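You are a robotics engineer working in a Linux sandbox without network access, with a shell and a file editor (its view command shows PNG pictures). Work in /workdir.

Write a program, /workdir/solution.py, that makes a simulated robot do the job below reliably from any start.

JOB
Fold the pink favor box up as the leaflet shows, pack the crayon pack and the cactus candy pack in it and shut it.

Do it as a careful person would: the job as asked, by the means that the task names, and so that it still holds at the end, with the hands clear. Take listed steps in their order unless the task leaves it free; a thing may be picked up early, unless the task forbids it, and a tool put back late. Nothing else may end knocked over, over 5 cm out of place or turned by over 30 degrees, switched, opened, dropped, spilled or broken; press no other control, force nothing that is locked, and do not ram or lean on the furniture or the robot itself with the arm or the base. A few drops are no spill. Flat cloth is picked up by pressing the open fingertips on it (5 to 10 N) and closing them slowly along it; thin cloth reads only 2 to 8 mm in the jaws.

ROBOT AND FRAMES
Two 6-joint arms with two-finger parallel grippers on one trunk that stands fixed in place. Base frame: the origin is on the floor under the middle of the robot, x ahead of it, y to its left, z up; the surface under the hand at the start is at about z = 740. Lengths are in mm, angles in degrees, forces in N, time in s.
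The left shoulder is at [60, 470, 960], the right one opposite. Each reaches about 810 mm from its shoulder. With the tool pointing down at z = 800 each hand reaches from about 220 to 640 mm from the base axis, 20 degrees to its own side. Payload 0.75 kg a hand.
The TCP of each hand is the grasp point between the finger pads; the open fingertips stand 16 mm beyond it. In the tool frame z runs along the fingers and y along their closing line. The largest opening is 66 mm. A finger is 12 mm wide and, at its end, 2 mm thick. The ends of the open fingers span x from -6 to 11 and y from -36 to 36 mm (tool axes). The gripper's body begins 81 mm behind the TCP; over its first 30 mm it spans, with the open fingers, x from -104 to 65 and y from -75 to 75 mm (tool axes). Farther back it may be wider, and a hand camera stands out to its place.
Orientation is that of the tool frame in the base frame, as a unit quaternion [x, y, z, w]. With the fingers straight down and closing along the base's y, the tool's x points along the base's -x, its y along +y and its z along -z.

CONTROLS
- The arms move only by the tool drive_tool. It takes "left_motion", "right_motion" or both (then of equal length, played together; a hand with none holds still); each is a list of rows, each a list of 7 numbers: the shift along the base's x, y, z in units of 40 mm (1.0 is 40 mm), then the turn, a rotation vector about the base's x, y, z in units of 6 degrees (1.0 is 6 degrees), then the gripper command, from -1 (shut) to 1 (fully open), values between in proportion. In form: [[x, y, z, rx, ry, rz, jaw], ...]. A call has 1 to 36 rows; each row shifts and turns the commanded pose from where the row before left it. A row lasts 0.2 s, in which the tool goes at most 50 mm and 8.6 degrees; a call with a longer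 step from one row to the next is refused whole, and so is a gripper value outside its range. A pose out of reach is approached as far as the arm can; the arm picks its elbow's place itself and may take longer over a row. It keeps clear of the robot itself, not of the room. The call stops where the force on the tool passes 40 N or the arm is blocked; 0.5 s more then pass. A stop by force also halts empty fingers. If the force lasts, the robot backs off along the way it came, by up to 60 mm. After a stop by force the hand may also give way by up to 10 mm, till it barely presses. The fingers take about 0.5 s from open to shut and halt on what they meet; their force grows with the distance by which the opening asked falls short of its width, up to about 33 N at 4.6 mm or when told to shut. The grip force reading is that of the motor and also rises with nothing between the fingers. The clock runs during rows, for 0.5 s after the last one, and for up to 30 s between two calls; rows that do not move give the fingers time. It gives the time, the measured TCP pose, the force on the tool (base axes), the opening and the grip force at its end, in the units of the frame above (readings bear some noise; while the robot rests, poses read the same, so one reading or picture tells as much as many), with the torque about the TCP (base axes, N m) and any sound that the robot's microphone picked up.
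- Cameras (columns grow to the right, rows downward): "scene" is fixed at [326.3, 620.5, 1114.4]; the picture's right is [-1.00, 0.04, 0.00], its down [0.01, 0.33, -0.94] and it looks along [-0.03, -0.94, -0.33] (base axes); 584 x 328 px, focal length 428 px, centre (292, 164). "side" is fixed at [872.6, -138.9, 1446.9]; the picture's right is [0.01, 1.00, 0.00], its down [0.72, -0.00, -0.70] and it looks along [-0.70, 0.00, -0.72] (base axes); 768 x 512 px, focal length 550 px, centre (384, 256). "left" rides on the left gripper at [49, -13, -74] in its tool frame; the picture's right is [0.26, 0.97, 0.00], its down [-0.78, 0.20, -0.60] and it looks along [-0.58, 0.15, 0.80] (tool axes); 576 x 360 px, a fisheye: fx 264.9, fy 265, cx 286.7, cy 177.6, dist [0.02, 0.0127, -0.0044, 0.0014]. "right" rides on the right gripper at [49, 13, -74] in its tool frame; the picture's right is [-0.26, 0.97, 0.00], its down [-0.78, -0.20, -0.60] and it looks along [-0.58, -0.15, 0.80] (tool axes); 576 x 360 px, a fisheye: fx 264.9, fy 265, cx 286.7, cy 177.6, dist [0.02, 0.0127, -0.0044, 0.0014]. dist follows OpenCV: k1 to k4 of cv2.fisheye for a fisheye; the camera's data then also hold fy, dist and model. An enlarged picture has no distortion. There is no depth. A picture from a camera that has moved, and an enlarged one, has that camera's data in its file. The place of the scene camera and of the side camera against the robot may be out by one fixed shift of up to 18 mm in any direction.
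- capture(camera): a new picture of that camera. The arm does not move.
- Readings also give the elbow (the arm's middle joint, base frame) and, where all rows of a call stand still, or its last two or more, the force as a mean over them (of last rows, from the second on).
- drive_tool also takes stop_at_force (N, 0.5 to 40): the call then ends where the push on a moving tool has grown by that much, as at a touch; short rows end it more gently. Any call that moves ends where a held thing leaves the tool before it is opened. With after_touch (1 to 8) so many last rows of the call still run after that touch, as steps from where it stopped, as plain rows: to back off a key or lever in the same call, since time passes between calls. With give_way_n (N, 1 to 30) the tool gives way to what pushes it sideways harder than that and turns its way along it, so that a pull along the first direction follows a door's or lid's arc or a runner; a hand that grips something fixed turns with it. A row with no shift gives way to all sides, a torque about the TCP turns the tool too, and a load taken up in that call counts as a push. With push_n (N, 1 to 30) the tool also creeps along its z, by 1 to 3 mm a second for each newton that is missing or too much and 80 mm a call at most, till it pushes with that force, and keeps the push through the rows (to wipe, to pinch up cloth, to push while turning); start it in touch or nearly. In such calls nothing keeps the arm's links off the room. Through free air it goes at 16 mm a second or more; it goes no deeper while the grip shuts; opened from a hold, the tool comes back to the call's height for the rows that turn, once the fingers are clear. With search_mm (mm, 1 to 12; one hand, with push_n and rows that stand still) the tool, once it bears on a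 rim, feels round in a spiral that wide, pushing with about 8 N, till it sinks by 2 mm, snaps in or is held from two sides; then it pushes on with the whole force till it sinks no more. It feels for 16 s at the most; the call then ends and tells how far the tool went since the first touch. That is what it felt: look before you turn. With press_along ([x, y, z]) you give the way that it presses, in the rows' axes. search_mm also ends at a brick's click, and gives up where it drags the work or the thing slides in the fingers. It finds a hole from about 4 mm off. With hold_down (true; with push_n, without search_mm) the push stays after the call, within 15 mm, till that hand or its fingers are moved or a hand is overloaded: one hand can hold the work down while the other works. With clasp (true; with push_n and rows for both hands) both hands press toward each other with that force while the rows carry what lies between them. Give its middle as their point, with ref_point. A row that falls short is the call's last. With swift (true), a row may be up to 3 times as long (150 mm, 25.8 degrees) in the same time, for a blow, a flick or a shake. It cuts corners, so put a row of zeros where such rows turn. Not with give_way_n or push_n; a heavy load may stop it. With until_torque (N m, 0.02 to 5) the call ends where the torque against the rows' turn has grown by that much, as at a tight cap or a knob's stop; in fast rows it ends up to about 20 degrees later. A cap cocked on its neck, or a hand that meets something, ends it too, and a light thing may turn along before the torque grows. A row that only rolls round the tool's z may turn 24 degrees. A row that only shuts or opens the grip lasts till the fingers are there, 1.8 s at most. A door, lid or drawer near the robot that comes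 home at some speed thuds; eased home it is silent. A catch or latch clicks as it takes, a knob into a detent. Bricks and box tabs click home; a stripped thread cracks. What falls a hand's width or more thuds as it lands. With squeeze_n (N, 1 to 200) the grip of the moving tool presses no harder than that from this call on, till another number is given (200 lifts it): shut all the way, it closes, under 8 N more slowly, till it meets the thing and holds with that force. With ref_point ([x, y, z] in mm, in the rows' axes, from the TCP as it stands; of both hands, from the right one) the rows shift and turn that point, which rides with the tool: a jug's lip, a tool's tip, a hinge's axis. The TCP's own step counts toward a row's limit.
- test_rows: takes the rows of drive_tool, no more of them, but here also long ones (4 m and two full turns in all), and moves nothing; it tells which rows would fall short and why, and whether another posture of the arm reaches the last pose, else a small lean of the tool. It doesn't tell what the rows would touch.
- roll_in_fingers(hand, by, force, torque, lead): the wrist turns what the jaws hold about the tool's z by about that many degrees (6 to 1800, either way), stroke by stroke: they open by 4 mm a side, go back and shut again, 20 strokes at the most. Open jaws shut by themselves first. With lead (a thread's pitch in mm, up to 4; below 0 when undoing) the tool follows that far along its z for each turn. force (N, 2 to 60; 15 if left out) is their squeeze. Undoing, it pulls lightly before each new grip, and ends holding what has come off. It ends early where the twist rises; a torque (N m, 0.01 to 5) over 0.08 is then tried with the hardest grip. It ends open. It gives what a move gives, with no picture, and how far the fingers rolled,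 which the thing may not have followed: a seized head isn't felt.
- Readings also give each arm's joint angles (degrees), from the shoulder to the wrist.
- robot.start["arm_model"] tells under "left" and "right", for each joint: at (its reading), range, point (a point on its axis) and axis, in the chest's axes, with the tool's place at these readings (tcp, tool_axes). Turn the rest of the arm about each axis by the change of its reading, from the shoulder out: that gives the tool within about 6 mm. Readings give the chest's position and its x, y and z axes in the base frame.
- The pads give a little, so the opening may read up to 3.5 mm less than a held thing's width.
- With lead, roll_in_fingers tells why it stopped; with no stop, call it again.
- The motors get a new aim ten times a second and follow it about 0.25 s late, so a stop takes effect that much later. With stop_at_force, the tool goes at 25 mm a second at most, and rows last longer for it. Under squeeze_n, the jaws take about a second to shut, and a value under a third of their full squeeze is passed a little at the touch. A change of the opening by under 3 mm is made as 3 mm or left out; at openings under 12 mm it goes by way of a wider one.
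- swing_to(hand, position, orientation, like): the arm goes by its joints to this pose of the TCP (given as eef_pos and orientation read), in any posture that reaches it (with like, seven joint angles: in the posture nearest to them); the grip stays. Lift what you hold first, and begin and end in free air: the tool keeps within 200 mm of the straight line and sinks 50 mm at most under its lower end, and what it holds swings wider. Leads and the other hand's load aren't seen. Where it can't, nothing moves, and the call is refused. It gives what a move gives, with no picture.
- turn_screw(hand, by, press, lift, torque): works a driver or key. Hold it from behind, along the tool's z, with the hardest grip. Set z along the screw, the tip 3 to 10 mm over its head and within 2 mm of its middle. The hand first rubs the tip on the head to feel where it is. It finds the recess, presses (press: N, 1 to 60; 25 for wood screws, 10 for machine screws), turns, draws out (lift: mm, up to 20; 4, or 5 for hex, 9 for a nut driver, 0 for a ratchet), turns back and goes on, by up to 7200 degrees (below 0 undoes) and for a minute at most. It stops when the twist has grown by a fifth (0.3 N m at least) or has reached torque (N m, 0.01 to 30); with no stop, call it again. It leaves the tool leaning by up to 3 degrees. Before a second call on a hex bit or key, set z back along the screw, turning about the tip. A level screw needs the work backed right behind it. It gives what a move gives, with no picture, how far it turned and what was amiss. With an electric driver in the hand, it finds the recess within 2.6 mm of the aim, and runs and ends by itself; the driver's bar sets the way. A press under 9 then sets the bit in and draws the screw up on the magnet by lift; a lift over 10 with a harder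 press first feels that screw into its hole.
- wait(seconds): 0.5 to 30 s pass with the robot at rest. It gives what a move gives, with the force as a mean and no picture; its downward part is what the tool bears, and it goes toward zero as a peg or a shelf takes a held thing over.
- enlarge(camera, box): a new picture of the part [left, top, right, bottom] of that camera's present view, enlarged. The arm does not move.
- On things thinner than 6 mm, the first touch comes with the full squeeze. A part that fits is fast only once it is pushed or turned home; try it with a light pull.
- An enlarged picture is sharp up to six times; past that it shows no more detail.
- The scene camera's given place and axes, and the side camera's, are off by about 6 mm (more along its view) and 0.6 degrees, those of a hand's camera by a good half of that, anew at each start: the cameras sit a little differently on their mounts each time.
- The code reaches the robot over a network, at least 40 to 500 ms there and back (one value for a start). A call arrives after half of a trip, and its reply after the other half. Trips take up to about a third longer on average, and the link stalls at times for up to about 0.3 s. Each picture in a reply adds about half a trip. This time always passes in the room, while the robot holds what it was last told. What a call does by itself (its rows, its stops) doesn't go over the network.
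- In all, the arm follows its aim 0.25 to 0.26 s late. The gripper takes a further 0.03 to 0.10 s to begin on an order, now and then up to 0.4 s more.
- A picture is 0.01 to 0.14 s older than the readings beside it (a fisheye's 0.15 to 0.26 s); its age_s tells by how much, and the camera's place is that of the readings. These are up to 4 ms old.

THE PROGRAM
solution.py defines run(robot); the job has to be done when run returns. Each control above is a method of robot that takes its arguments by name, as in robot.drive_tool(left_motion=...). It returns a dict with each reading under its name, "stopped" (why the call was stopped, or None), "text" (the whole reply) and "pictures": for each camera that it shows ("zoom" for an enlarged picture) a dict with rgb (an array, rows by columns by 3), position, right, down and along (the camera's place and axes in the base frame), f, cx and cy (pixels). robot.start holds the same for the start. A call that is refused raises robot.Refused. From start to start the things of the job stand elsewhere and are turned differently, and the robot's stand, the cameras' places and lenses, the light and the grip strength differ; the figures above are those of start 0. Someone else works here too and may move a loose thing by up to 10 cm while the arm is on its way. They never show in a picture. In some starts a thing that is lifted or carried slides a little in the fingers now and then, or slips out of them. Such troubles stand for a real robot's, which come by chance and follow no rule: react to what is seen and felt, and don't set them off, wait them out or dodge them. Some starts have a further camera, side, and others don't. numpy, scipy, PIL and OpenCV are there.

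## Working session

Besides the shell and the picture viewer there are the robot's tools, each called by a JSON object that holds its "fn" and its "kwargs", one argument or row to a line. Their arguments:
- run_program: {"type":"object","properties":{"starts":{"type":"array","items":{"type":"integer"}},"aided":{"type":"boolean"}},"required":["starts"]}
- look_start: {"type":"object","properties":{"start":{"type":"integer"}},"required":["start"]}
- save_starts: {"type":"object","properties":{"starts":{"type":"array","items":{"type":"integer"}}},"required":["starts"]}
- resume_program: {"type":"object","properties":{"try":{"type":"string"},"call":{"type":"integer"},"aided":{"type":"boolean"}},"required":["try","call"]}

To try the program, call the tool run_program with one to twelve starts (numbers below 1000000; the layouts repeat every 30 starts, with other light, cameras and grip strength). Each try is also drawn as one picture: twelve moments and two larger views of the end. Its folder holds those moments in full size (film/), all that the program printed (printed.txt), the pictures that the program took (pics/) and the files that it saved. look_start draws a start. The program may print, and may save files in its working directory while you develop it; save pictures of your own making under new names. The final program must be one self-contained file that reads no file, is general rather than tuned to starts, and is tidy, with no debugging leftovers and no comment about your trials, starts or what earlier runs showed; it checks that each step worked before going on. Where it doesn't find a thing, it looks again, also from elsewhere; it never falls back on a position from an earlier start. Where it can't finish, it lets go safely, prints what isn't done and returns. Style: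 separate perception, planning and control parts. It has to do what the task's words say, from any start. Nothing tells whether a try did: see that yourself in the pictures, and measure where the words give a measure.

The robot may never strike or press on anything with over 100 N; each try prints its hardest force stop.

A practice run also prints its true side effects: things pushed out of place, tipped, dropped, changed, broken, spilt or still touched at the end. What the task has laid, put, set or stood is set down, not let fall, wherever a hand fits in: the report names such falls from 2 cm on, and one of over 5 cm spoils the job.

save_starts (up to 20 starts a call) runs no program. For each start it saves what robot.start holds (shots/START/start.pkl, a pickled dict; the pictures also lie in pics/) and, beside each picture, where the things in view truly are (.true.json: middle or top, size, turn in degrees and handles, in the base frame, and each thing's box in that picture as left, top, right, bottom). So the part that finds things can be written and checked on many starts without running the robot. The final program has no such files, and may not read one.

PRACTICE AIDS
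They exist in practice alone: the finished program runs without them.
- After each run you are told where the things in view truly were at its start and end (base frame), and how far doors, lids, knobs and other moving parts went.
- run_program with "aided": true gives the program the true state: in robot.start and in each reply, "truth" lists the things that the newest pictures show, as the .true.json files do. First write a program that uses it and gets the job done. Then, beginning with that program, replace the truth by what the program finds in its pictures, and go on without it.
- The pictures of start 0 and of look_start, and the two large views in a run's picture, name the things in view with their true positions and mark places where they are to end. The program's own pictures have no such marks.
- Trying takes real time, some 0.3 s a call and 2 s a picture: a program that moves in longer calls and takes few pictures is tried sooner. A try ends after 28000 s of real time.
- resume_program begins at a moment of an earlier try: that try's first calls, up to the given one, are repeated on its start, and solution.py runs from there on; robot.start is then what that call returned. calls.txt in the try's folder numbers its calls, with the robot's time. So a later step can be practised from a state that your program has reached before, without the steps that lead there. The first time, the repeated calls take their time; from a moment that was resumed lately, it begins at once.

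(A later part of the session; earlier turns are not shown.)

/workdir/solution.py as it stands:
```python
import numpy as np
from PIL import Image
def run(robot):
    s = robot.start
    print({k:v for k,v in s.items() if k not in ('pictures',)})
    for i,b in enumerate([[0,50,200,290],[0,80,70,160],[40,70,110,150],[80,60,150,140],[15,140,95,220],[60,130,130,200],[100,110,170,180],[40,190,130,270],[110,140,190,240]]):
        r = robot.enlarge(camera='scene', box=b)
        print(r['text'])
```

View /workdir/tmp/m.png

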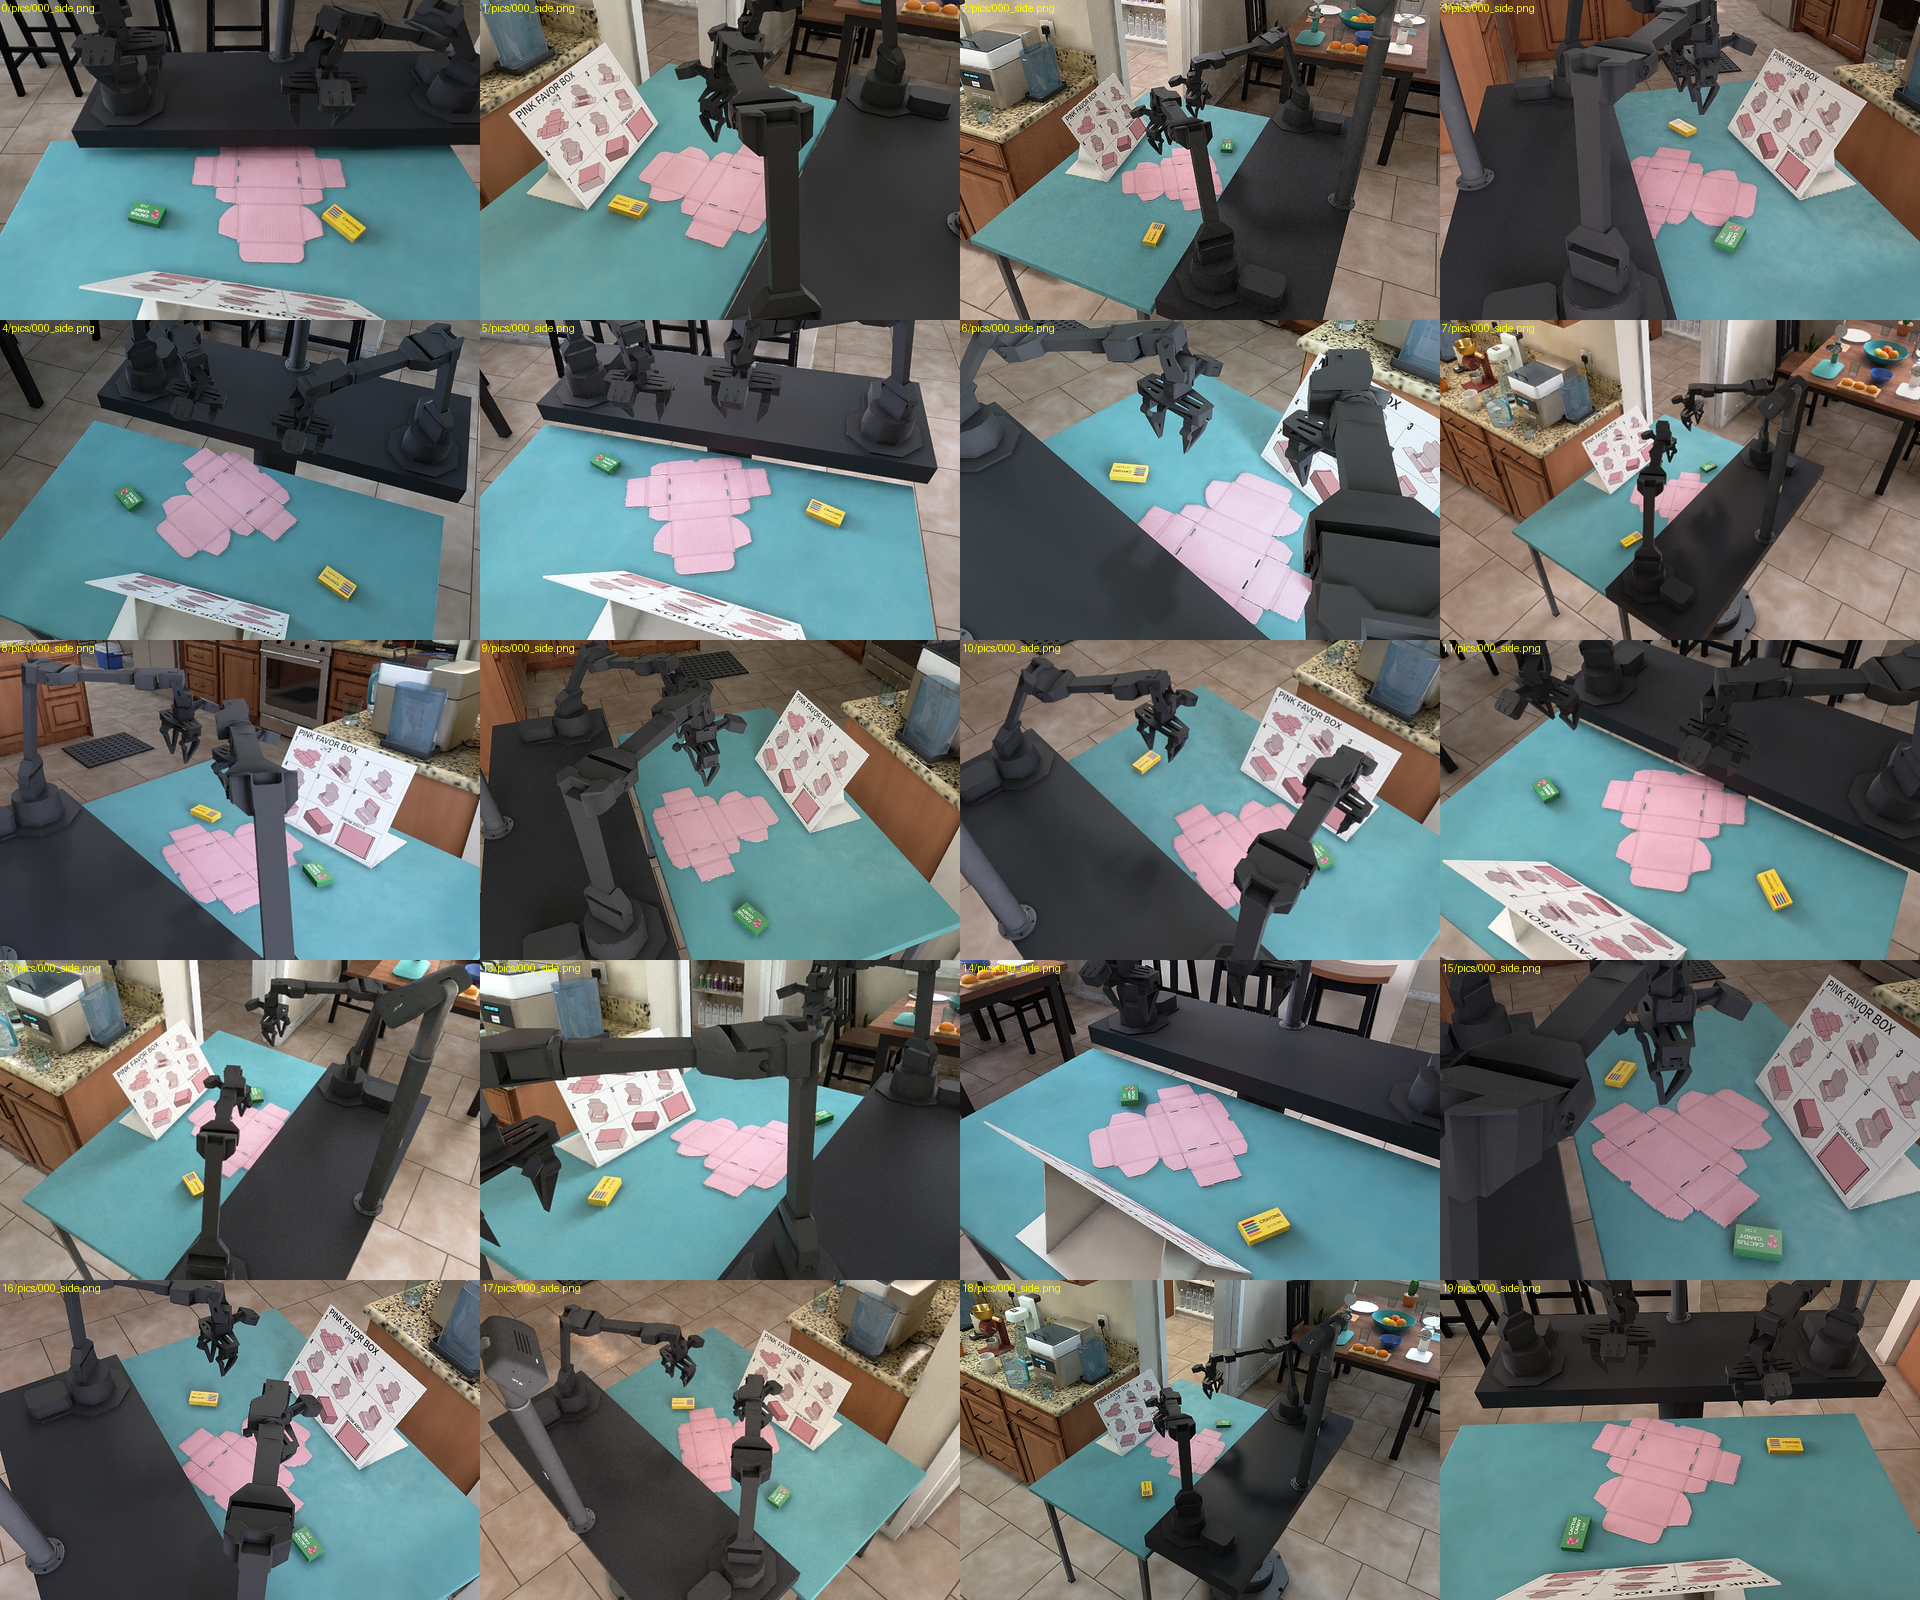

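View /workdir/tmp/m2.png

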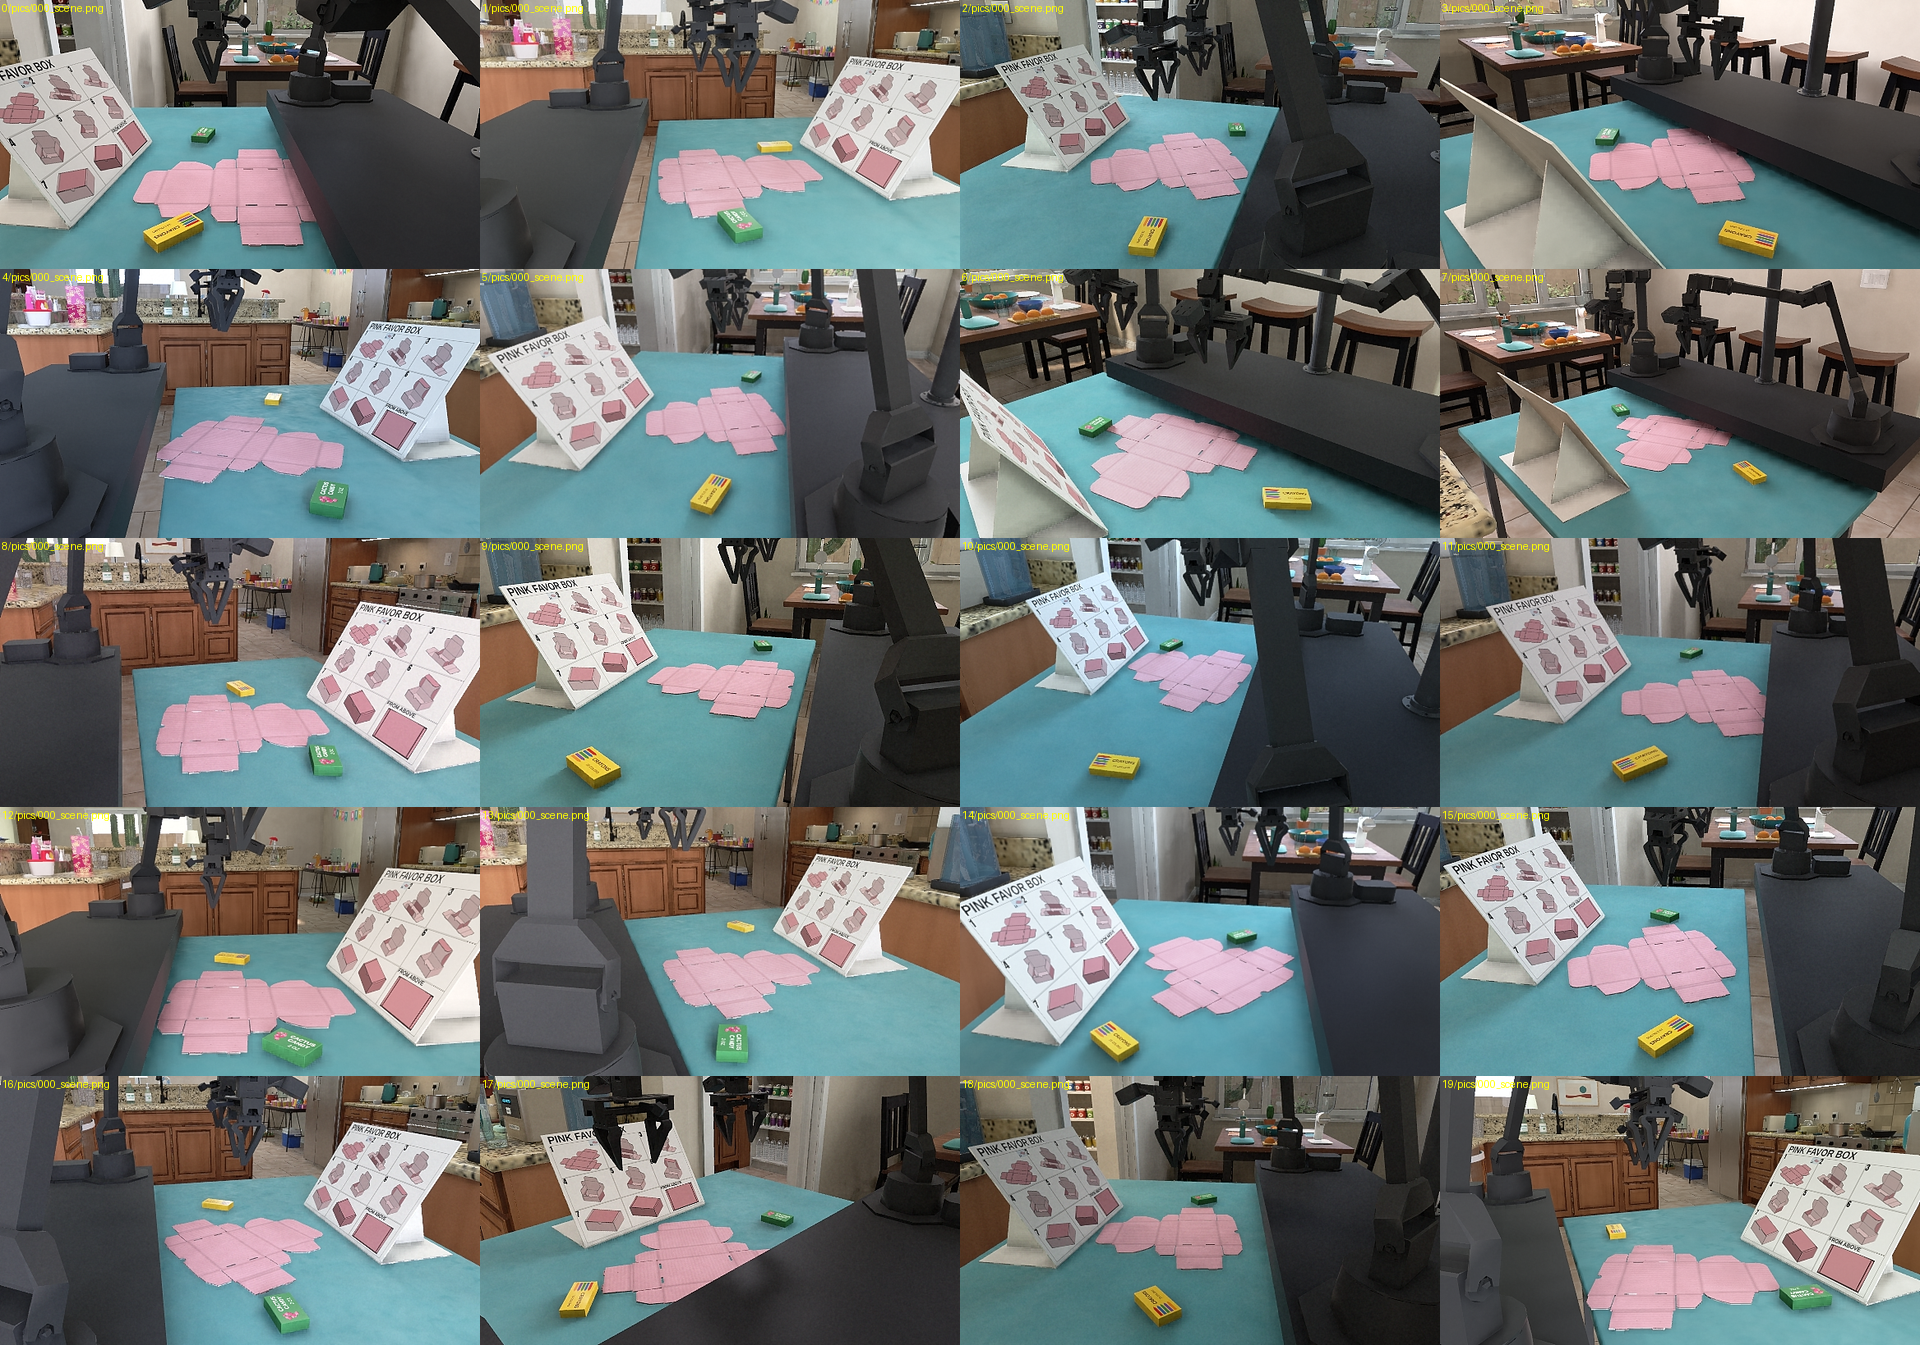

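```bash
cd /workdir; cat > tools/tr.py <<'EOF'
import json,pickle,glob
def truth(s):
    T={}
    for f in glob.glob(f'/workdir/shots/{s}/pics/*.true.json'):
        d=json.load(open(f))
        for t in d['things']: T[t['name']]=t
    return T
def start(s): return pickle.load(open(f'/workdir/shots/{s}/start.pkl','rb'))
EOF
python3 - <<'EOF'
import sys; sys.path.insert(0,'tools')
from tr import *
d=json.load(open('shots/0/pics/000_left.true.json')); print({k:v for k,v in d.items() if k!='things'})
for s in range(20):
    T=truth(s);st=start(s)
    print(s, len(st['pictures']), 'chest',st['chest position'][2], ' | '.join(f"{n[:6]} {t.get('centre',t.get('top'))} {t['yaw']}" for n,t in sorted(T.items()) if 'size' in t and 'inside' not in n), T['pink favor box']['size'])
T=truth(5)
for n,t in T.items(): print({k:v for k,v in t.items() if k!='box'})
EOF
```

```text
{'time_s': 0.0}
0 4 chest 960.1 cactus [391.0, -376.0, 750.0] -105.0 | crayon [419.0, 97.0, 749.0] 40.0 | pink f [247.0, -71.0, 741.0] -92.0 [176.0, 113.0, 3.0]
1 4 chest 959.9 cactus [380.0, -244.0, 750.0] 105.0 | crayon [562.0, 202.0, 749.0] 3.0 | pink f [344.0, 13.0, 741.0] -87.0 [176.0, 113.0, 3.0]
2 4 chest 960.0 cactus [313.0, -283.0, 750.0] 107.0 | crayon [342.0, 319.0, 749.0] 99.0 | pink f [374.0, -34.0, 741.0] -56.0 [176.0, 113.0, 3.0]
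3 4 chest 959.9 cactus [372.0, -267.0, 750.0] -132.0 | crayon [398.0, 281.0, 749.0] -63.0 | pink f [248.0, -17.0, 741.0] -118.0 [176.0, 113.0, 3.0]
4 4 chest 959.9 cactus [477.0, -335.0, 750.0] 61.0 | crayon [536.0, 320.0, 749.0] -110.0 | pink f [334.0, -37.0, 741.0] -116.0 [176.0, 113.0, 3.0]
5 4 chest 959.8 cactus [297.0, -321.0, 750.0] 70.0 | crayon [329.0, 336.0, 749.0] 74.0 | pink f [315.0, -23.0, 741.0] -70.0 [176.0, 113.0, 3.0]
6 4 chest 960.0 cactus [394.0, -356.0, 750.0] -167.0 | crayon [309.0, 192.0, 749.0] 128.0 | pink f [281.0, -145.0, 741.0] -76.0 [176.0, 113.0, 3.0]
7 4 chest 960.1 cactus [294.0, -336.0, 750.0] 73.0 | crayon [303.0, 301.0, 749.0] 75.0 | pink f [261.0, -60.0, 741.0] -64.0 [176.0, 113.0, 3.0]
8 4 chest 960.2 cactus [537.0, -167.0, 750.0] 69.0 | crayon [511.0, 283.0, 749.0] 101.0 | pink f [369.0, 68.0, 741.0] -102.0 [176.0, 113.0, 3.0]
9 4 chest 960.0 cactus [386.0, -477.0, 750.0] 114.0 | crayon [504.0, 360.0, 749.0] 153.0 | pink f [350.0, -109.0, 741.0] -88.0 [176.0, 113.0, 3.0]
10 4 chest 960.0 cactus [527.0, -366.0, 750.0] 71.0 | crayon [406.0, 276.0, 749.0] -173.0 | pink f [332.0, -176.0, 741.0] -100.0 [176.0, 113.0, 3.0]
11 4 chest 959.9 cactus [458.0, -387.0, 750.0] 70.0 | crayon [391.0, 306.0, 749.0] -129.0 | pink f [290.0, -46.0, 741.0] -67.0 [176.0, 113.0, 3.0]
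12 4 chest 960.0 cactus [393.0, -337.0, 750.0] -49.0 | crayon [339.0, 176.0, 749.0] 153.0 | pink f [289.0, -124.0, 741.0] -95.0 [176.0, 113.0, 3.0]
13 4 chest 960.0 cactus [293.0, -302.0, 750.0] -113.0 | crayon [596.0, 360.0, 749.0] -68.0 | pink f [367.0, -9.0, 741.0] -90.0 [176.0, 113.0, 3.0]
14 4 chest 960.1 cactus [335.0, -287.0, 750.0] 41.0 | crayon [540.0, 237.0, 749.0] 146.0 | pink f [350.0, -52.0, 741.0] -129.0 [176.0, 113.0, 3.0]
15 4 chest 960.0 cactus [468.0, -226.0, 750.0] 151.0 | crayon [362.0, 348.0, 749.0] 52.0 | pink f [387.0, 31.0, 741.0] -64.0 [176.0, 113.0, 3.0]
16 4 chest 959.9 cactus [377.0, -245.0, 750.0] 93.0 | crayon [374.0, 352.0, 749.0] 144.0 | pink f [329.0, 38.0, 741.0] -71.0 [176.0, 113.0, 3.0]
17 4 chest 960.1 cactus [372.0, -355.0, 750.0] -174.0 | crayon [413.0, 227.0, 749.0] 138.0 | pink f [339.0, -15.0, 741.0] -123.0 [176.0, 113.0, 3.0]
18 4 chest 959.9 cactus [365.0, -290.0, 750.0] -142.0 | crayon [387.0, 340.0, 749.0] -47.0 | pink f [353.0, -13.0, 741.0] -82.0 [176.0, 113.0, 3.0]
19 4 chest 960.0 cactus [588.0, -273.0, 750.0] 172.0 | crayon [344.0, 274.0, 749.0] 87.0 | pink f [346.0, -62.0, 741.0] -110.0 [176.0, 113.0, 3.0]
{'name': 'pink favor box', 'centre': [315.0, -23.0, 741.0], 'size': [176.0, 113.0, 3.0], 'yaw': -70.0, 'tilt': 0, 'foot_top_z': [740.0, 743.0]}
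{'name': 'crayon pack', 'centre': [329.0, 336.0, 749.0], 'size': [92.0, 46.0, 18.0], 'yaw': 74.0, 'tilt': 0, 'foot_top_z': [740.0, 758.0]}
{'name': 'pink favor box inside', 'top': [319.0, -21.0, 743.0], 'size': [132.0, 86.0], 'yaw': -70.0}
{'name': 'cactus candy pack', 'centre': [297.0, -321.0, 750.0], 'size': [80.0, 50.0, 20.0], 'yaw': 70.0, 'tilt': 0, 'foot_top_z': [740.0, 760.0]}
{'name': 'pink favor box right outer wall', 'centre': [355.0, -132.0, 741.0], 'moves': 'turns', 'axis': [-0.94, -0.34, 0.0], 'pivot': [345.0, -106.0, 741.0], 'now': -0.0, 'shut_open': [90.0, 0.0]}
{'name': 'pink favor box right wall top', 'centre': [366.0, -161.0, 741.0], 'moves': 'turns', 'axis': [-0.94, -0.34, 0.0], 'pivot': [364.0, -157.0, 741.0], 'now': 0.0, 'shut_open': [90.0, 0.0]}
{'name': 'pink favor box right front ear', 'centre': [275.0, -154.0, 741.0], 'handles': [[286.0, -171.0, 741.0]], 'moves': 'turns', 'axis': [-0.94, -0.34, 0.0], 'pivot': [265.0, -131.0, 741.0], 'now': -0.0, 'shut_open': [90.0, 0.0]}
{'name': 'pink favor box right inner wall', 'centre': [376.0, -189.0, 741.0], 'handles': [[383.0, -207.0, 741.0]], 'moves': 'turns', 'axis': [-0.94, -0.34, 0.0], 'pivot': [367.0, -164.0, 741.0], 'now': 0.0, 'shut_open': [90.0, 0.0]}
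{'name': 'pink favor box right back ear', 'centre': [430.0, -97.0, 741.0], 'handles': [[433.0, -117.0, 741.0]], 'moves': 'turns', 'axis': [-0.94, -0.34, 0.0], 'pivot': [424.0, -73.0, 741.0], 'now': 0.0, 'shut_open': [90.0, 0.0]}
{'name': 'pink favor box front wall', 'centre': [236.0, -51.0, 741.0], 'moves': 'turns', 'axis': [-0.34, 0.94, 0.0], 'pivot': [262.0, -42.0, 741.0], 'now': 0.0, 'shut_open': [90.0, 0.0]}
{'name': 'pink favor box back wall', 'centre': [394.0, 6.0, 741.0], 'moves': 'turns', 'axis': [0.34, -0.94, 0.0], 'pivot': [368.0, -3.0, 741.0], 'now': -0.0, 'shut_open': [90.0, 0.0]}
{'name': 'pink favor box left back ear', 'centre': [355.0, 109.0, 741.0], 'handles': [[345.0, 126.0, 741.0]], 'moves': 'turns', 'axis': [0.94, 0.34, 0.0], 'pivot': [366.0, 86.0, 741.0], 'now': 0.0, 'shut_open': [90.0, 0.0]}
{'name': 'pink favor box left outer wall', 'centre': [275.0, 86.0, 741.0], 'moves': 'turns', 'axis': [0.94, 0.34, 0.0], 'pivot': [285.0, 60.0, 741.0], 'now': -0.0, 'shut_open': [90.0, 0.0]}
{'name': 'pink favor box left wall top', 'centre': [265.0, 115.0, 741.0], 'moves': 'turns', 'axis': [0.94, 0.34, 0.0], 'pivot': [266.0, 112.0, 741.0], 'now': 0.0, 'shut_open': [90.0, 0.0]}
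{'name': 'pink favor box left inner wall', 'centre': [254.0, 144.0, 741.0], 'handles': [[248.0, 162.0, 741.0]], 'moves': 'turns', 'axis': [0.94, 0.34, 0.0], 'pivot': [264.0, 118.0, 741.0], 'now': 0.0, 'shut_open': [90.0, 0.0]}
{'name': 'pink favor box right lid wing', 'centre': [506.0, -56.0, 741.0], 'handles': [[523.0, -69.0, 741.0]], 'moves': 'turns', 'axis': [-0.94, -0.34, 0.0], 'pivot': [496.0, -38.0, 741.0], 'now': 0.0, 'shut_open': [90.0, 0.0]}
```

```bash
cd /workdir; python3 - <<'EOF'
import sys; sys.path.insert(0,'tools')
from tr import *
import numpy as np, collections
acc=collections.defaultdict(list)
for s in range(20):
    T=truth(s)
    b=T['pink favor box']; c=np.array(b['centre'][:2])
    d=np.array(T['pink favor box tuck flap']['centre'][:2])-c if 'pink favor box tuck flap' in T else None
    a=np.radians(b['yaw']+90) if d is None else np.arctan2(d[1],d[0])
    R=np.array([[np.cos(a),np.sin(a)],[-np.sin(a),np.cos(a)]])
    for n,t in T.items():
        if 'pivot' in t:
            row=list(R@(np.array(t['centre'][:2])-c))+list(R@(np.array(t['pivot'][:2])-c))
            if 'handles' in t: row+=list(R@(np.array(t['handles'][0][:2])-c))
            acc[n].append(row)
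for n,v in sorted(acc.items()): print(n,len(v),np.round(np.mean(v,0),1),np.round(np.std(v,0).max(),1))
st=start(0)
for k in ['left','right']:
    print(st['arm_model'][k])
for s in range(20):
    st=start(s); print(s, st['left_eef_pos'], st['right_eef_pos'], [(k,p['rgb'].shape[:2],p['f']) for k,p in st['pictures'].items()])
EOF
```

```text
pink favor box back wall 20 [84.2 -0.2 56.6 -0.2] 0.6
pink favor box front wall 15 [-83.6  -0.2 -56.4  -0.1] 0.6
pink favor box left back ear 17 [ 82.9 109.4  85.   84.6  79.1 129. ] 0.8
pink favor box left front ear 15 [-82.6 109.8 -84.6  84.8 -78.7 129.3] 0.8
pink favor box left inner wall 18 [  0.3 177.1   0.3 150.    0.3 196.2] 1.2
pink favor box left lid wing 12 [167.9  96.5 165.2  76.4 179.8 114.5] 0.8
pink favor box left outer wall 19 [2.000e-01 1.158e+02 1.000e-01 8.830e+01] 0.8
pink favor box left wall top 19 [  0.2 146.8   0.2 143.2] 1.0
pink favor box lid 10 [ 1.664e+02 -4.000e-01  1.116e+02 -1.000e-01] 0.5
pink favor box right back ear 16 [  82.7 -109.8   84.7  -85.1   78.5 -129.5] 0.7
pink favor box right front ear 14 [ -82.7 -109.6  -84.9  -84.8  -78.9 -129.3] 0.8
pink favor box right inner wall 17 [  -0.3 -177.2   -0.3 -150.2   -0.3 -196.5] 1.0
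pink favor box right lid wing 9 [ 167.8  -96.9  164.9  -76.9  179.9 -114.7] 1.0
pink favor box right outer wall 19 [  -0.3 -116.1   -0.2  -88.4] 0.6
pink favor box right wall top 17 [  -0.2 -147.    -0.3 -143.3] 0.8
pink favor box tuck flap 3 [ 2.452e+02 -0.000e+00  2.210e+02 -5.000e-01  2.614e+02 -2.000e-01] 0.4
{'at': [57.51, 50.49, 0.0, 19.49, 0.15, 110.72, 57.47], 'range': [[-175.0, 175.0], [-104.0, 70.0], [0.0, 0.0], [2.0, 178.0], [-175.0, 175.0], [-105.0, 126.0], [-175.0, 175.0]], 'point': [[60.0, 470.0, -48.1], [60.0, 470.0, 0.0], [60.0, 470.0, 0.0], [204.7, 242.8, 144.9], [305.6, 84.3, 213.4], [356.1, 5.0, 247.6], [355.2, 6.0, 142.8]], 'axis': [[0.0, 0.0, -1.0], [0.8435, 0.5371, 0.0], [0.0, 0.0, 0.0], [0.8435, 0.5371, 0.0], [-0.5047, 0.7926, -0.3423], [0.844, 0.5363, -0.0025], [0.0087, -0.009, 0.9999]], 'slides': [False, False, False, False, False, False, False], 'tcp': [354.4, 6.8, 47.9], 'tool_axes': [[-1.0, 0.0008, 0.0079], [0.0009, 1.0, 0.009], [-0.0079, 0.009, -0.9999]]}
{'at': [24.16, -10.9, 0.0, 98.87, -0.02, 92.53, 24.07], 'range': [[-175.0, 175.0], [-104.0, 70.0], [0.0, 0.0], [2.0, 178.0], [-175.0, 175.0], [-105.0, 126.0], [-175.0, 175.0]], 'point': [[60.0, -470.0, -48.0], [60.0, -470.0, 0.0], [60.0, -470.0, 0.0], [61.6, -469.3, 305.8], [244.0, -387.5, 312.9], [335.1, -346.6, 316.5], [334.3, -347.0, 211.8]], 'axis': [[0.0, 0.0, 1.0], [-0.4092, 0.9124, 0.0], [0.0, 0.0, 0.0], [-0.4092, 0.9124, 0.0], [0.9118, 0.409, 0.0355], [-0.4092, 0.9124, -0.0003], [-0.0078, -0.0038, -1.0]], 'slides': [False, False, False, False, False, False, False], 'tcp': [333.7, -347.4, 116.8], 'tool_axes': [[-1.0, -0.0007, 0.007], [-0.0007, 1.0, -0.0038], [-0.007, -0.0038, -1.0]]}
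0 [354.5, 6.7, 1007.9] [333.6, -347.5, 1076.8] [('scene', (328, 584), 427.5), ('right', (360, 576), 264.9), ('left', (360, 576), 264.9), ('side', (512, 768), 550.0)]
1 [337.7, 106.5, 999.7] [385.6, -161.5, 986.4] [('scene', (328, 584), 450.6), ('right', (360, 576), 264.9), ('left', (360, 576), 264.9), ('side', (512, 768), 703.4)]
2 [402.1, 112.5, 967.4] [389.4, -152.4, 972.1] [('scene', (328, 584), 443.1), ('right', (360, 576), 264.9), ('left', (360, 576), 264.9), ('side', (512, 768), 703.4)]
3 [338.8, 103.7, 1003.8] [309.9, -172.0, 1068.2] [('scene', (328, 584), 439.4), ('right', (360, 576), 264.9), ('left', (360, 576), 264.9), ('side', (512, 768), 703.4)]
4 [328.8, 131.9, 1008.9] [324.9, -140.6, 1017.2] [('scene', (328, 584), 450.6), ('right', (360, 576), 264.9), ('left', (360, 576), 264.9), ('side', (512, 768), 703.4)]
5 [340.7, 97.5, 1039.8] [327.3, -135.3, 993.3] [('scene', (328, 584), 393.9), ('right', (360, 576), 264.9), ('left', (360, 576), 264.9), ('side', (512, 768), 564.3)]
6 [289.7, -15.6, 995.8] [329.1, -300.7, 1044.6] [('scene', (328, 584), 450.6), ('right', (360, 576), 264.9), ('left', (360, 576), 264.9), ('side', (512, 768), 658.2)]
7 [282.9, 64.3, 1055.4] [341.4, -242.0, 1057.6] [('scene', (328, 584), 450.6), ('right', (360, 576), 264.9), ('left', (360, 576), 264.9), ('side', (512, 768), 703.4)]
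8 [368.5, 197.9, 1029.3] [347.7, -63.7, 1019.5] [('scene', (328, 584), 450.6), ('right', (360, 576), 264.9), ('left', (360, 576), 264.9), ('side', (512, 768), 703.4)]
9 [352.2, 40.7, 1034.7] [339.7, -243.8, 1066.0] [('scene', (328, 584), 450.6), ('right', (360, 576), 264.9), ('left', (360, 576), 264.9), ('side', (512, 768), 677.8)]
10 [289.3, 23.1, 1051.5] [422.9, -391.6, 1042.2] [('scene', (328, 584), 405.4), ('right', (360, 576), 264.9), ('left', (360, 576), 264.9), ('side', (512, 768), 703.4)]
11 [342.2, 91.2, 1023.4] [403.1, -273.2, 1025.7] [('scene', (328, 584), 423.1), ('right', (360, 576), 264.9), ('left', (360, 576), 264.9), ('side', (512, 768), 574.8)]
12 [289.8, -3.3, 944.5] [316.2, -329.6, 1061.8] [('scene', (328, 584), 447.5), ('right', (360, 576), 264.9), ('left', (360, 576), 264.9), ('side', (512, 768), 703.4)]
13 [323.4, 722.2, 1056.8] [270.5, -104.8, 1067.7] [('scene', (328, 584), 430.7), ('right', (360, 576), 264.9), ('left', (360, 576), 264.9), ('side', (512, 768), 681.3)]
14 [282.7, 67.1, 1070.1] [368.9, -197.0, 1034.4] [('scene', (328, 584), 437.2), ('right', (360, 576), 264.9), ('left', (360, 576), 264.9), ('side', (512, 768), 565.3)]
15 [380.6, 229.2, 1010.8] [340.5, -97.9, 1033.9] [('scene', (328, 584), 450.6), ('right', (360, 576), 264.9), ('left', (360, 576), 264.9), ('side', (512, 768), 703.4)]
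16 [365.0, 203.8, 1023.0] [340.5, -94.8, 997.5] [('scene', (328, 584), 429.1), ('right', (360, 576), 264.9), ('left', (360, 576), 264.9), ('side', (512, 768), 703.4)]
17 [330.3, 126.7, 1025.1] [373.4, -188.7, 1010.3] [('scene', (328, 584), 450.6), ('right', (360, 576), 264.9), ('left', (360, 576), 264.9), ('side', (512, 768), 703.4)]
18 [376.5, 182.2, 991.4] [373.3, -188.4, 997.5] [('scene', (328, 584), 407.1), ('right', (360, 576), 264.9), ('left', (360, 576), 264.9), ('side', (512, 768), 703.4)]
19 [391.5, 147.4, 970.3] [322.5, -145.9, 1018.2] [('scene', (328, 584), 450.6), ('right', (360, 576), 264.9), ('left', (360, 576), 264.9), ('side', (512, 768), 582.0)]
```

```bash
cd /workdir; mkdir -p exp; cat > exp/lib0.py <<'EOF'
import numpy as np, pickle, time
from scipy.spatial.transform import Rotation as Rot
np.set_printoptions(precision=1, suppress=True, linewidth=200)
DOWN=Rot.from_quat([0,1,0,0])
def rz(a): return Rot.from_euler('z',a,degrees=True)
def ry(a): return Rot.from_euler('y',a,degrees=True)
def rx(a): return Rot.from_euler('x',a,degrees=True)
class Bot:
    def __init__(s,robot):
        s.r=robot; s.last=robot.start
        s.cmd={h:[np.array(s.last[h+'_eef_pos']),Rot.from_quat(s.last[h+'_orientation']),s.last[h+'_grip_width']/33.05-1] for h in('left','right')}
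    def pose(s,h): return np.array(s.last[h+'_eef_pos']),Rot.from_quat(s.last[h+'_orientation'])
    def move(s,h,p=None,R=None,jaw=None,step=30,rest=1,**kw):
        p0,R0,j0=s.cmd[h]
        p=p0 if p is None else np.array(p,float); R=R0 if R is None else R; jaw=j0 if jaw is None else jaw
        rv=(R*R0.inv()).as_rotvec(degrees=True)
        n=int(max(1,np.ceil(np.linalg.norm(p-p0)/step),np.ceil(np.linalg.norm(rv)/7)))
        jaw=float(np.clip(jaw,-1,1))
        rows=[list((p-p0)/n/40)+list(rv/n/6)+[jaw]]*n+[[0]*6+[jaw]]*rest
        for i in range(0,len(rows),36):
            s.last=s.r.drive_tool(**{h+'_motion':[[float(x) for x in r] for r in rows[i:i+36]]},**kw)
        s.cmd[h]=[p,R,jaw]
        q,Q=s.pose(h)
        print(h,'t',s.last['time_s'],'cmd',p,'err',q-p,'rot',(Q*R.inv()).as_rotvec(degrees=True),'F',s.last[h+'_contact_force'],'w',s.last[h+'_grip_width'],'J',s.last[h+'_joint angles'],s.last['stopped'])
        return s.last
def proj(c,P):
    d=np.array(P)-c['position']
    return np.array([c['cx']+c['f']*(d@c['right'])/(d@c['along']),c['cy']+c['f']*(d@c['down'])/(d@c['along'])])
def zoom(robot,cam,c,P,half):
    u=proj(c,P); d=(np.array(P)-c['position'])@c['along']; r=half*c['f']/d
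    return robot.enlarge(camera=cam,box=[int(u[0]-r),int(u[1]-r),int(u[0]+r),int(u[1]+r)])
EOF
cat > exp/e1.py <<'EOF'
def run(robot):
    b=Bot(robot); cs=robot.start['pictures']['scene']
    P=np.array([330,150,960.])
    r=b.move('left',P,DOWN); print(r['text']); print(r.keys(), r['pictures'].keys())
    zoom(robot,'scene',cs,P+[0,0,45],75)
    r=robot.capture(camera='left'); print(r['text'], r.keys(), {k:v for k,v in r['pictures']['left'].items() if k!='rgb'})
    b.move('left',P,rz(-90)*DOWN)
    zoom(robot,'scene',cs,P+[0,0,45],75)
    zoom(robot,'scene',cs,P+[0,0,5],30)
    b.move('left',jaw=-1,rest=3)
    zoom(robot,'scene',cs,P+[0,0,45],75)
    zoom(robot,'scene',cs,P+[0,0,5],30)
    robot.capture(camera='left')
    b.move('left',P,DOWN)
    zoom(robot,'scene',cs,P+[0,0,5],30)
    for d in ([0,0,0],[0,0,0],[2,0,0],[4,0,0],[6,0,0],[10,0,0],[0,0,0],[0,10,0],[0,0,0],[0,0,-10],[0,0,0],[0,0,-100],[0,0,-100],[0,0,-98],[0,0,-96],[0,0,-90]):
        b.move('left',P+d)
    r=robot.test_rows(left_motion=[[0,0,0,0,10,0,0],[10,0,0,0,0,0,0],[0,-10,0,0,0,0,0]]); print(r)
EOF
cat exp/lib0.py exp/e1.py > solution.py
```

```text
(no output)
```

{"fn": "run_program", "kwargs": {
  "starts": [0],
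  "aided": true
}}

```text
start 0: the program ran to its end; ended at 33 s after 29 calls; force stops 0; side effects: none; picture: runs/003_start0/film.png
truly, at the start (base frame, mm): pink favor box middle [247.0, -71.0, 741.0], turned -92.0 degrees; crayon pack middle [419.0, 97.0, 749.0], turned 40.0 degrees; pink favor box inside top [251.0, -72.0, 743.0], turned -92.0 degrees; cactus candy pack middle [391.0, -376.0, 750.0], turned -105.0 degrees; pink favor box left back ear middle [333.0, 36.0, 741.0], turned to 0.0 degrees (shut 90.0, open 0.0); pink favor box left lid wing middle [417.0, 20.0, 741.0], turned to 0.0 degrees (shut 90.0, open 0.0); pink favor box back wall middle [331.0, -74.0, 741.0], turned to -0.0 degrees (shut 90.0, open 0.0); pink favor box lid middle [413.0, -77.0, 741.0], turned to -0.0 degrees (shut 90.0, open 0.0); pink favor box left outer wall middle [250.0, 45.0, 741.0], turned to -0.0 degrees (shut 90.0, open 0.0); pink favor box left wall top middle [251.0, 75.0, 741.0], turned to 0.0 degrees (shut 90.0, open 0.0); pink favor box left inner wall middle [252.0, 106.0, 741.0], turned to 0.0 degrees (shut 90.0, open 0.0); pink favor box tuck flap middle [492.0, -79.0, 741.0], turned to -0.0 degrees (shut 90.0, open 0.0); pink favor box right lid wing middle [411.0, -174.0, 741.0], turned to 0.0 degrees (shut 90.0, open 0.0); pink favor box right back ear middle [326.0, -184.0, 741.0], turned to 0.0 degrees (shut 90.0, open 0.0); pink favor box left front ear middle [168.0, 41.0, 741.0], turned to -0.0 degrees (shut 90.0, open 0.0); pink favor box front wall middle [163.0, -69.0, 741.0], turned to 0.0 degrees (shut 90.0, open 0.0)
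truly, at the end (base frame, mm): pink favor box middle [247.0, -71.0, 741.0], turned -92.0 degrees; crayon pack middle [419.0, 97.0, 749.0], turned 40.0 degrees; pink favor box inside top [251.0, -72.0, 743.0], turned -92.0 degrees; cactus candy pack middle [391.0, -376.0, 750.0], turned -105.0 degrees; pink favor box left inner wall middle [252.0, 106.0, 741.0], turned to 0.0 degrees (shut 90.0, open 0.0); pink favor box left wall top middle [251.0, 75.0, 741.0], turned to 0.0 degrees (shut 90.0, open 0.0); pink favor box left back ear middle [333.0, 36.0, 741.0], turned to 0.0 degrees (shut 90.0, open 0.0); pink favor box left outer wall middle [250.0, 45.0, 741.0], turned to -0.0 degrees (shut 90.0, open 0.0); pink favor box left lid wing middle [417.0, 20.0, 741.0], turned to 0.0 degrees (shut 90.0, open 0.0); pink favor box left front ear middle [168.0, 41.0, 741.0], turned to -0.0 degrees (shut 90.0, open 0.0); pink favor box back wall middle [331.0, -74.0, 741.0], turned to -0.0 degrees (shut 90.0, open 0.0); pink favor box lid middle [413.0, -77.0, 741.0], turned to -0.0 degrees (shut 90.0, open 0.0); pink favor box front wall middle [163.0, -69.0, 741.0], turned to 0.0 degrees (shut 90.0, open 0.0); pink favor box tuck flap middle [492.0, -79.0, 741.0], turned to -0.0 degrees (shut 90.0, open 0.0); pink favor box right back ear middle [326.0, -184.0, 741.0], turned to 0.0 degrees (shut 90.0, open 0.0); pink favor box right lid wing middle [411.0, -174.0, 741.0], turned to 0.0 degrees (shut 90.0, open 0.0)
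truly, parts that move: pink favor box left back ear turns from 90 (shut) to 0 (open) degrees: 0 at the start, 0 to 0 on the way, 0 at the end; pink favor box left lid wing turns from 90 (shut) to 0 (open) degrees: 0 at the start, 0 to 0 on the way, 0 at the end; pink favor box back wall turns from 90 (shut) to 0 (open) degrees: -0 at the start, -0 to -0 on the way, -0 at the end; pink favor box lid turns from 90 (shut) to 0 (open) degrees: -0 at the start, -0 to -0 on the way, -0 at the end; pink favor box left outer wall turns from 90 (shut) to 0 (open) degrees: -0 at the start, -0 to -0 on the way, -0 at the end; pink favor box left wall top turns from 90 (shut) to 0 (open) degrees: 0 at the start, 0 to 0 on the way, 0 at the end; pink favor box left inner wall turns from 90 (shut) to 0 (open) degrees: 0 at the start, 0 to 0 on the way, 0 at the end; pink favor box tuck flap turns from 90 (shut) to 0 (open) degrees: -0 at the start, -0 to -0 on the way, -0 at the end
er wall', 'centre': [252.0, 106.0, 741.0], 'handles': [[253.0, 125.0, 741.0]], 'moves': 'turns', 'axis': [1.0, -0.03, 0.0], 'pivot': [252.0, 79.0, 741.0], 'now': 0.0, 'shut_open': [90.0, 0.0]}, {'name': 'pink favor box left wall top', 'centre': [251.0, 75.0, 741.0], 'moves': 'turns', 'axis': [1.0, -0.03, 0.0], 'pivot': [251.0, 72.0, 741.0], 'now': 0.0, 'shut_open': [90.0, 0.0]}, {'name': 'pink favor box left back ear', 'centre': [333.0, 36.0, 741.0], 'handles': [[330.0, 55.0, 741.0]], 'moves': 'turns', 'axis': [1.0, -0.03, 0.0], 'pivot': [334.0, 11.0, 741.0], 'now': 0.0, 'shut_open': [90.0, 0.0]}, {'name': 'pink favor box left outer wall', 'centre': [250.0, 45.0, 741.0], 'moves': 'turns', 'axis': [1.0, -0.03, 0.0], 'pivot': [249.0, 17.0, 741.0], 'now': -0.0, 'shut_open': [90.0, 0.0]}, {'name': 'pink favor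 box left lid wing', 'centre': [417.0, 20.0, 741.0], 'handles': [[430.0, 38.0, 741.0]], 'moves': 'turns', 'axis': [1.0, -0.03, 0.0], 'pivot': [414.0, 0.0, 741.0], 'now': 0.0, 'shut_open': [90.0, 0.0]}, {'name': 'pink favor box left front ear', 'centre': [168.0, 41.0, 741.0], 'handles': [[172.0, 61.0, 741.0]], 'moves': 'turns', 'axis': [1.0, -0.03, 0.0], 'pivot': [165.0, 16.0, 741.0], 'now': -0.0, 'shut_open': [90.0, 0.0]}, {'name': 'pink favor box back wall', 'centre': [331.0, -74.0, 741.0], 'moves': 'turns', 'axis': [-0.03, -1.0, 0.0], 'pivot': [303.0, -73.0, 741.0], 'now': -0.0, 'shut_open': [90.0, 0.0]}, {'name': 'pink favor box lid', 'centre': [413.0, -77.0, 741.0], 'moves': 'turns', 'axis': [-0.03, -1.0, 0.0], 'pivot': [358.0, -75.0, 741.0], 'now': -0.0, 'shut_open': [90.0, 0.0]}, {'name': 'pink favor box front wall', 'centre': [163.0, -69.0, 741.0], 'moves': 'turns', 'axis': [0.03, 1.0, 0.0], 'pivot': [190.0, -70.0, 741.0], 'now': 0.0, 'shut_open': [90.0, 0.0]}, {'name': 'pink favor box tuck flap', 'centre': [492.0, -79.0, 741.0], 'handles': [[508.0, -80.0, 741.0]], 'moves': 'turns', 'axis': [-0.03, -1.0, 0.0], 'pivot': [468.0, -79.0, 741.0], 'now': -0.0, 'shut_open': [90.0, 0.0]}, {'name': 'pink favor box right back ear', 'centre': [326.0, -184.0, 741.0], 'handles': [[321.0, -203.0, 741.0]], 'moves': 'turns', 'axis': [-1.0, 0.03, 0.0], 'pivot': [329.0, -159.0, 741.0], 'now': 0.0, 'shut_open': [90.0, 0.0]}, {'name': 'pink favor box right lid wing', 'centre': [411.0, -174.0, 741.0], 'handles': [[422.0, -192.0, 741.0]], 'moves': 'turns', 'axis': [-1.0, 0.03, 0.0], 'pivot': [409.0, -154.0, 741.0], 'now': 0.0, 'shut_open': [90.0, 0.0]}], 'pictures': {}}
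```

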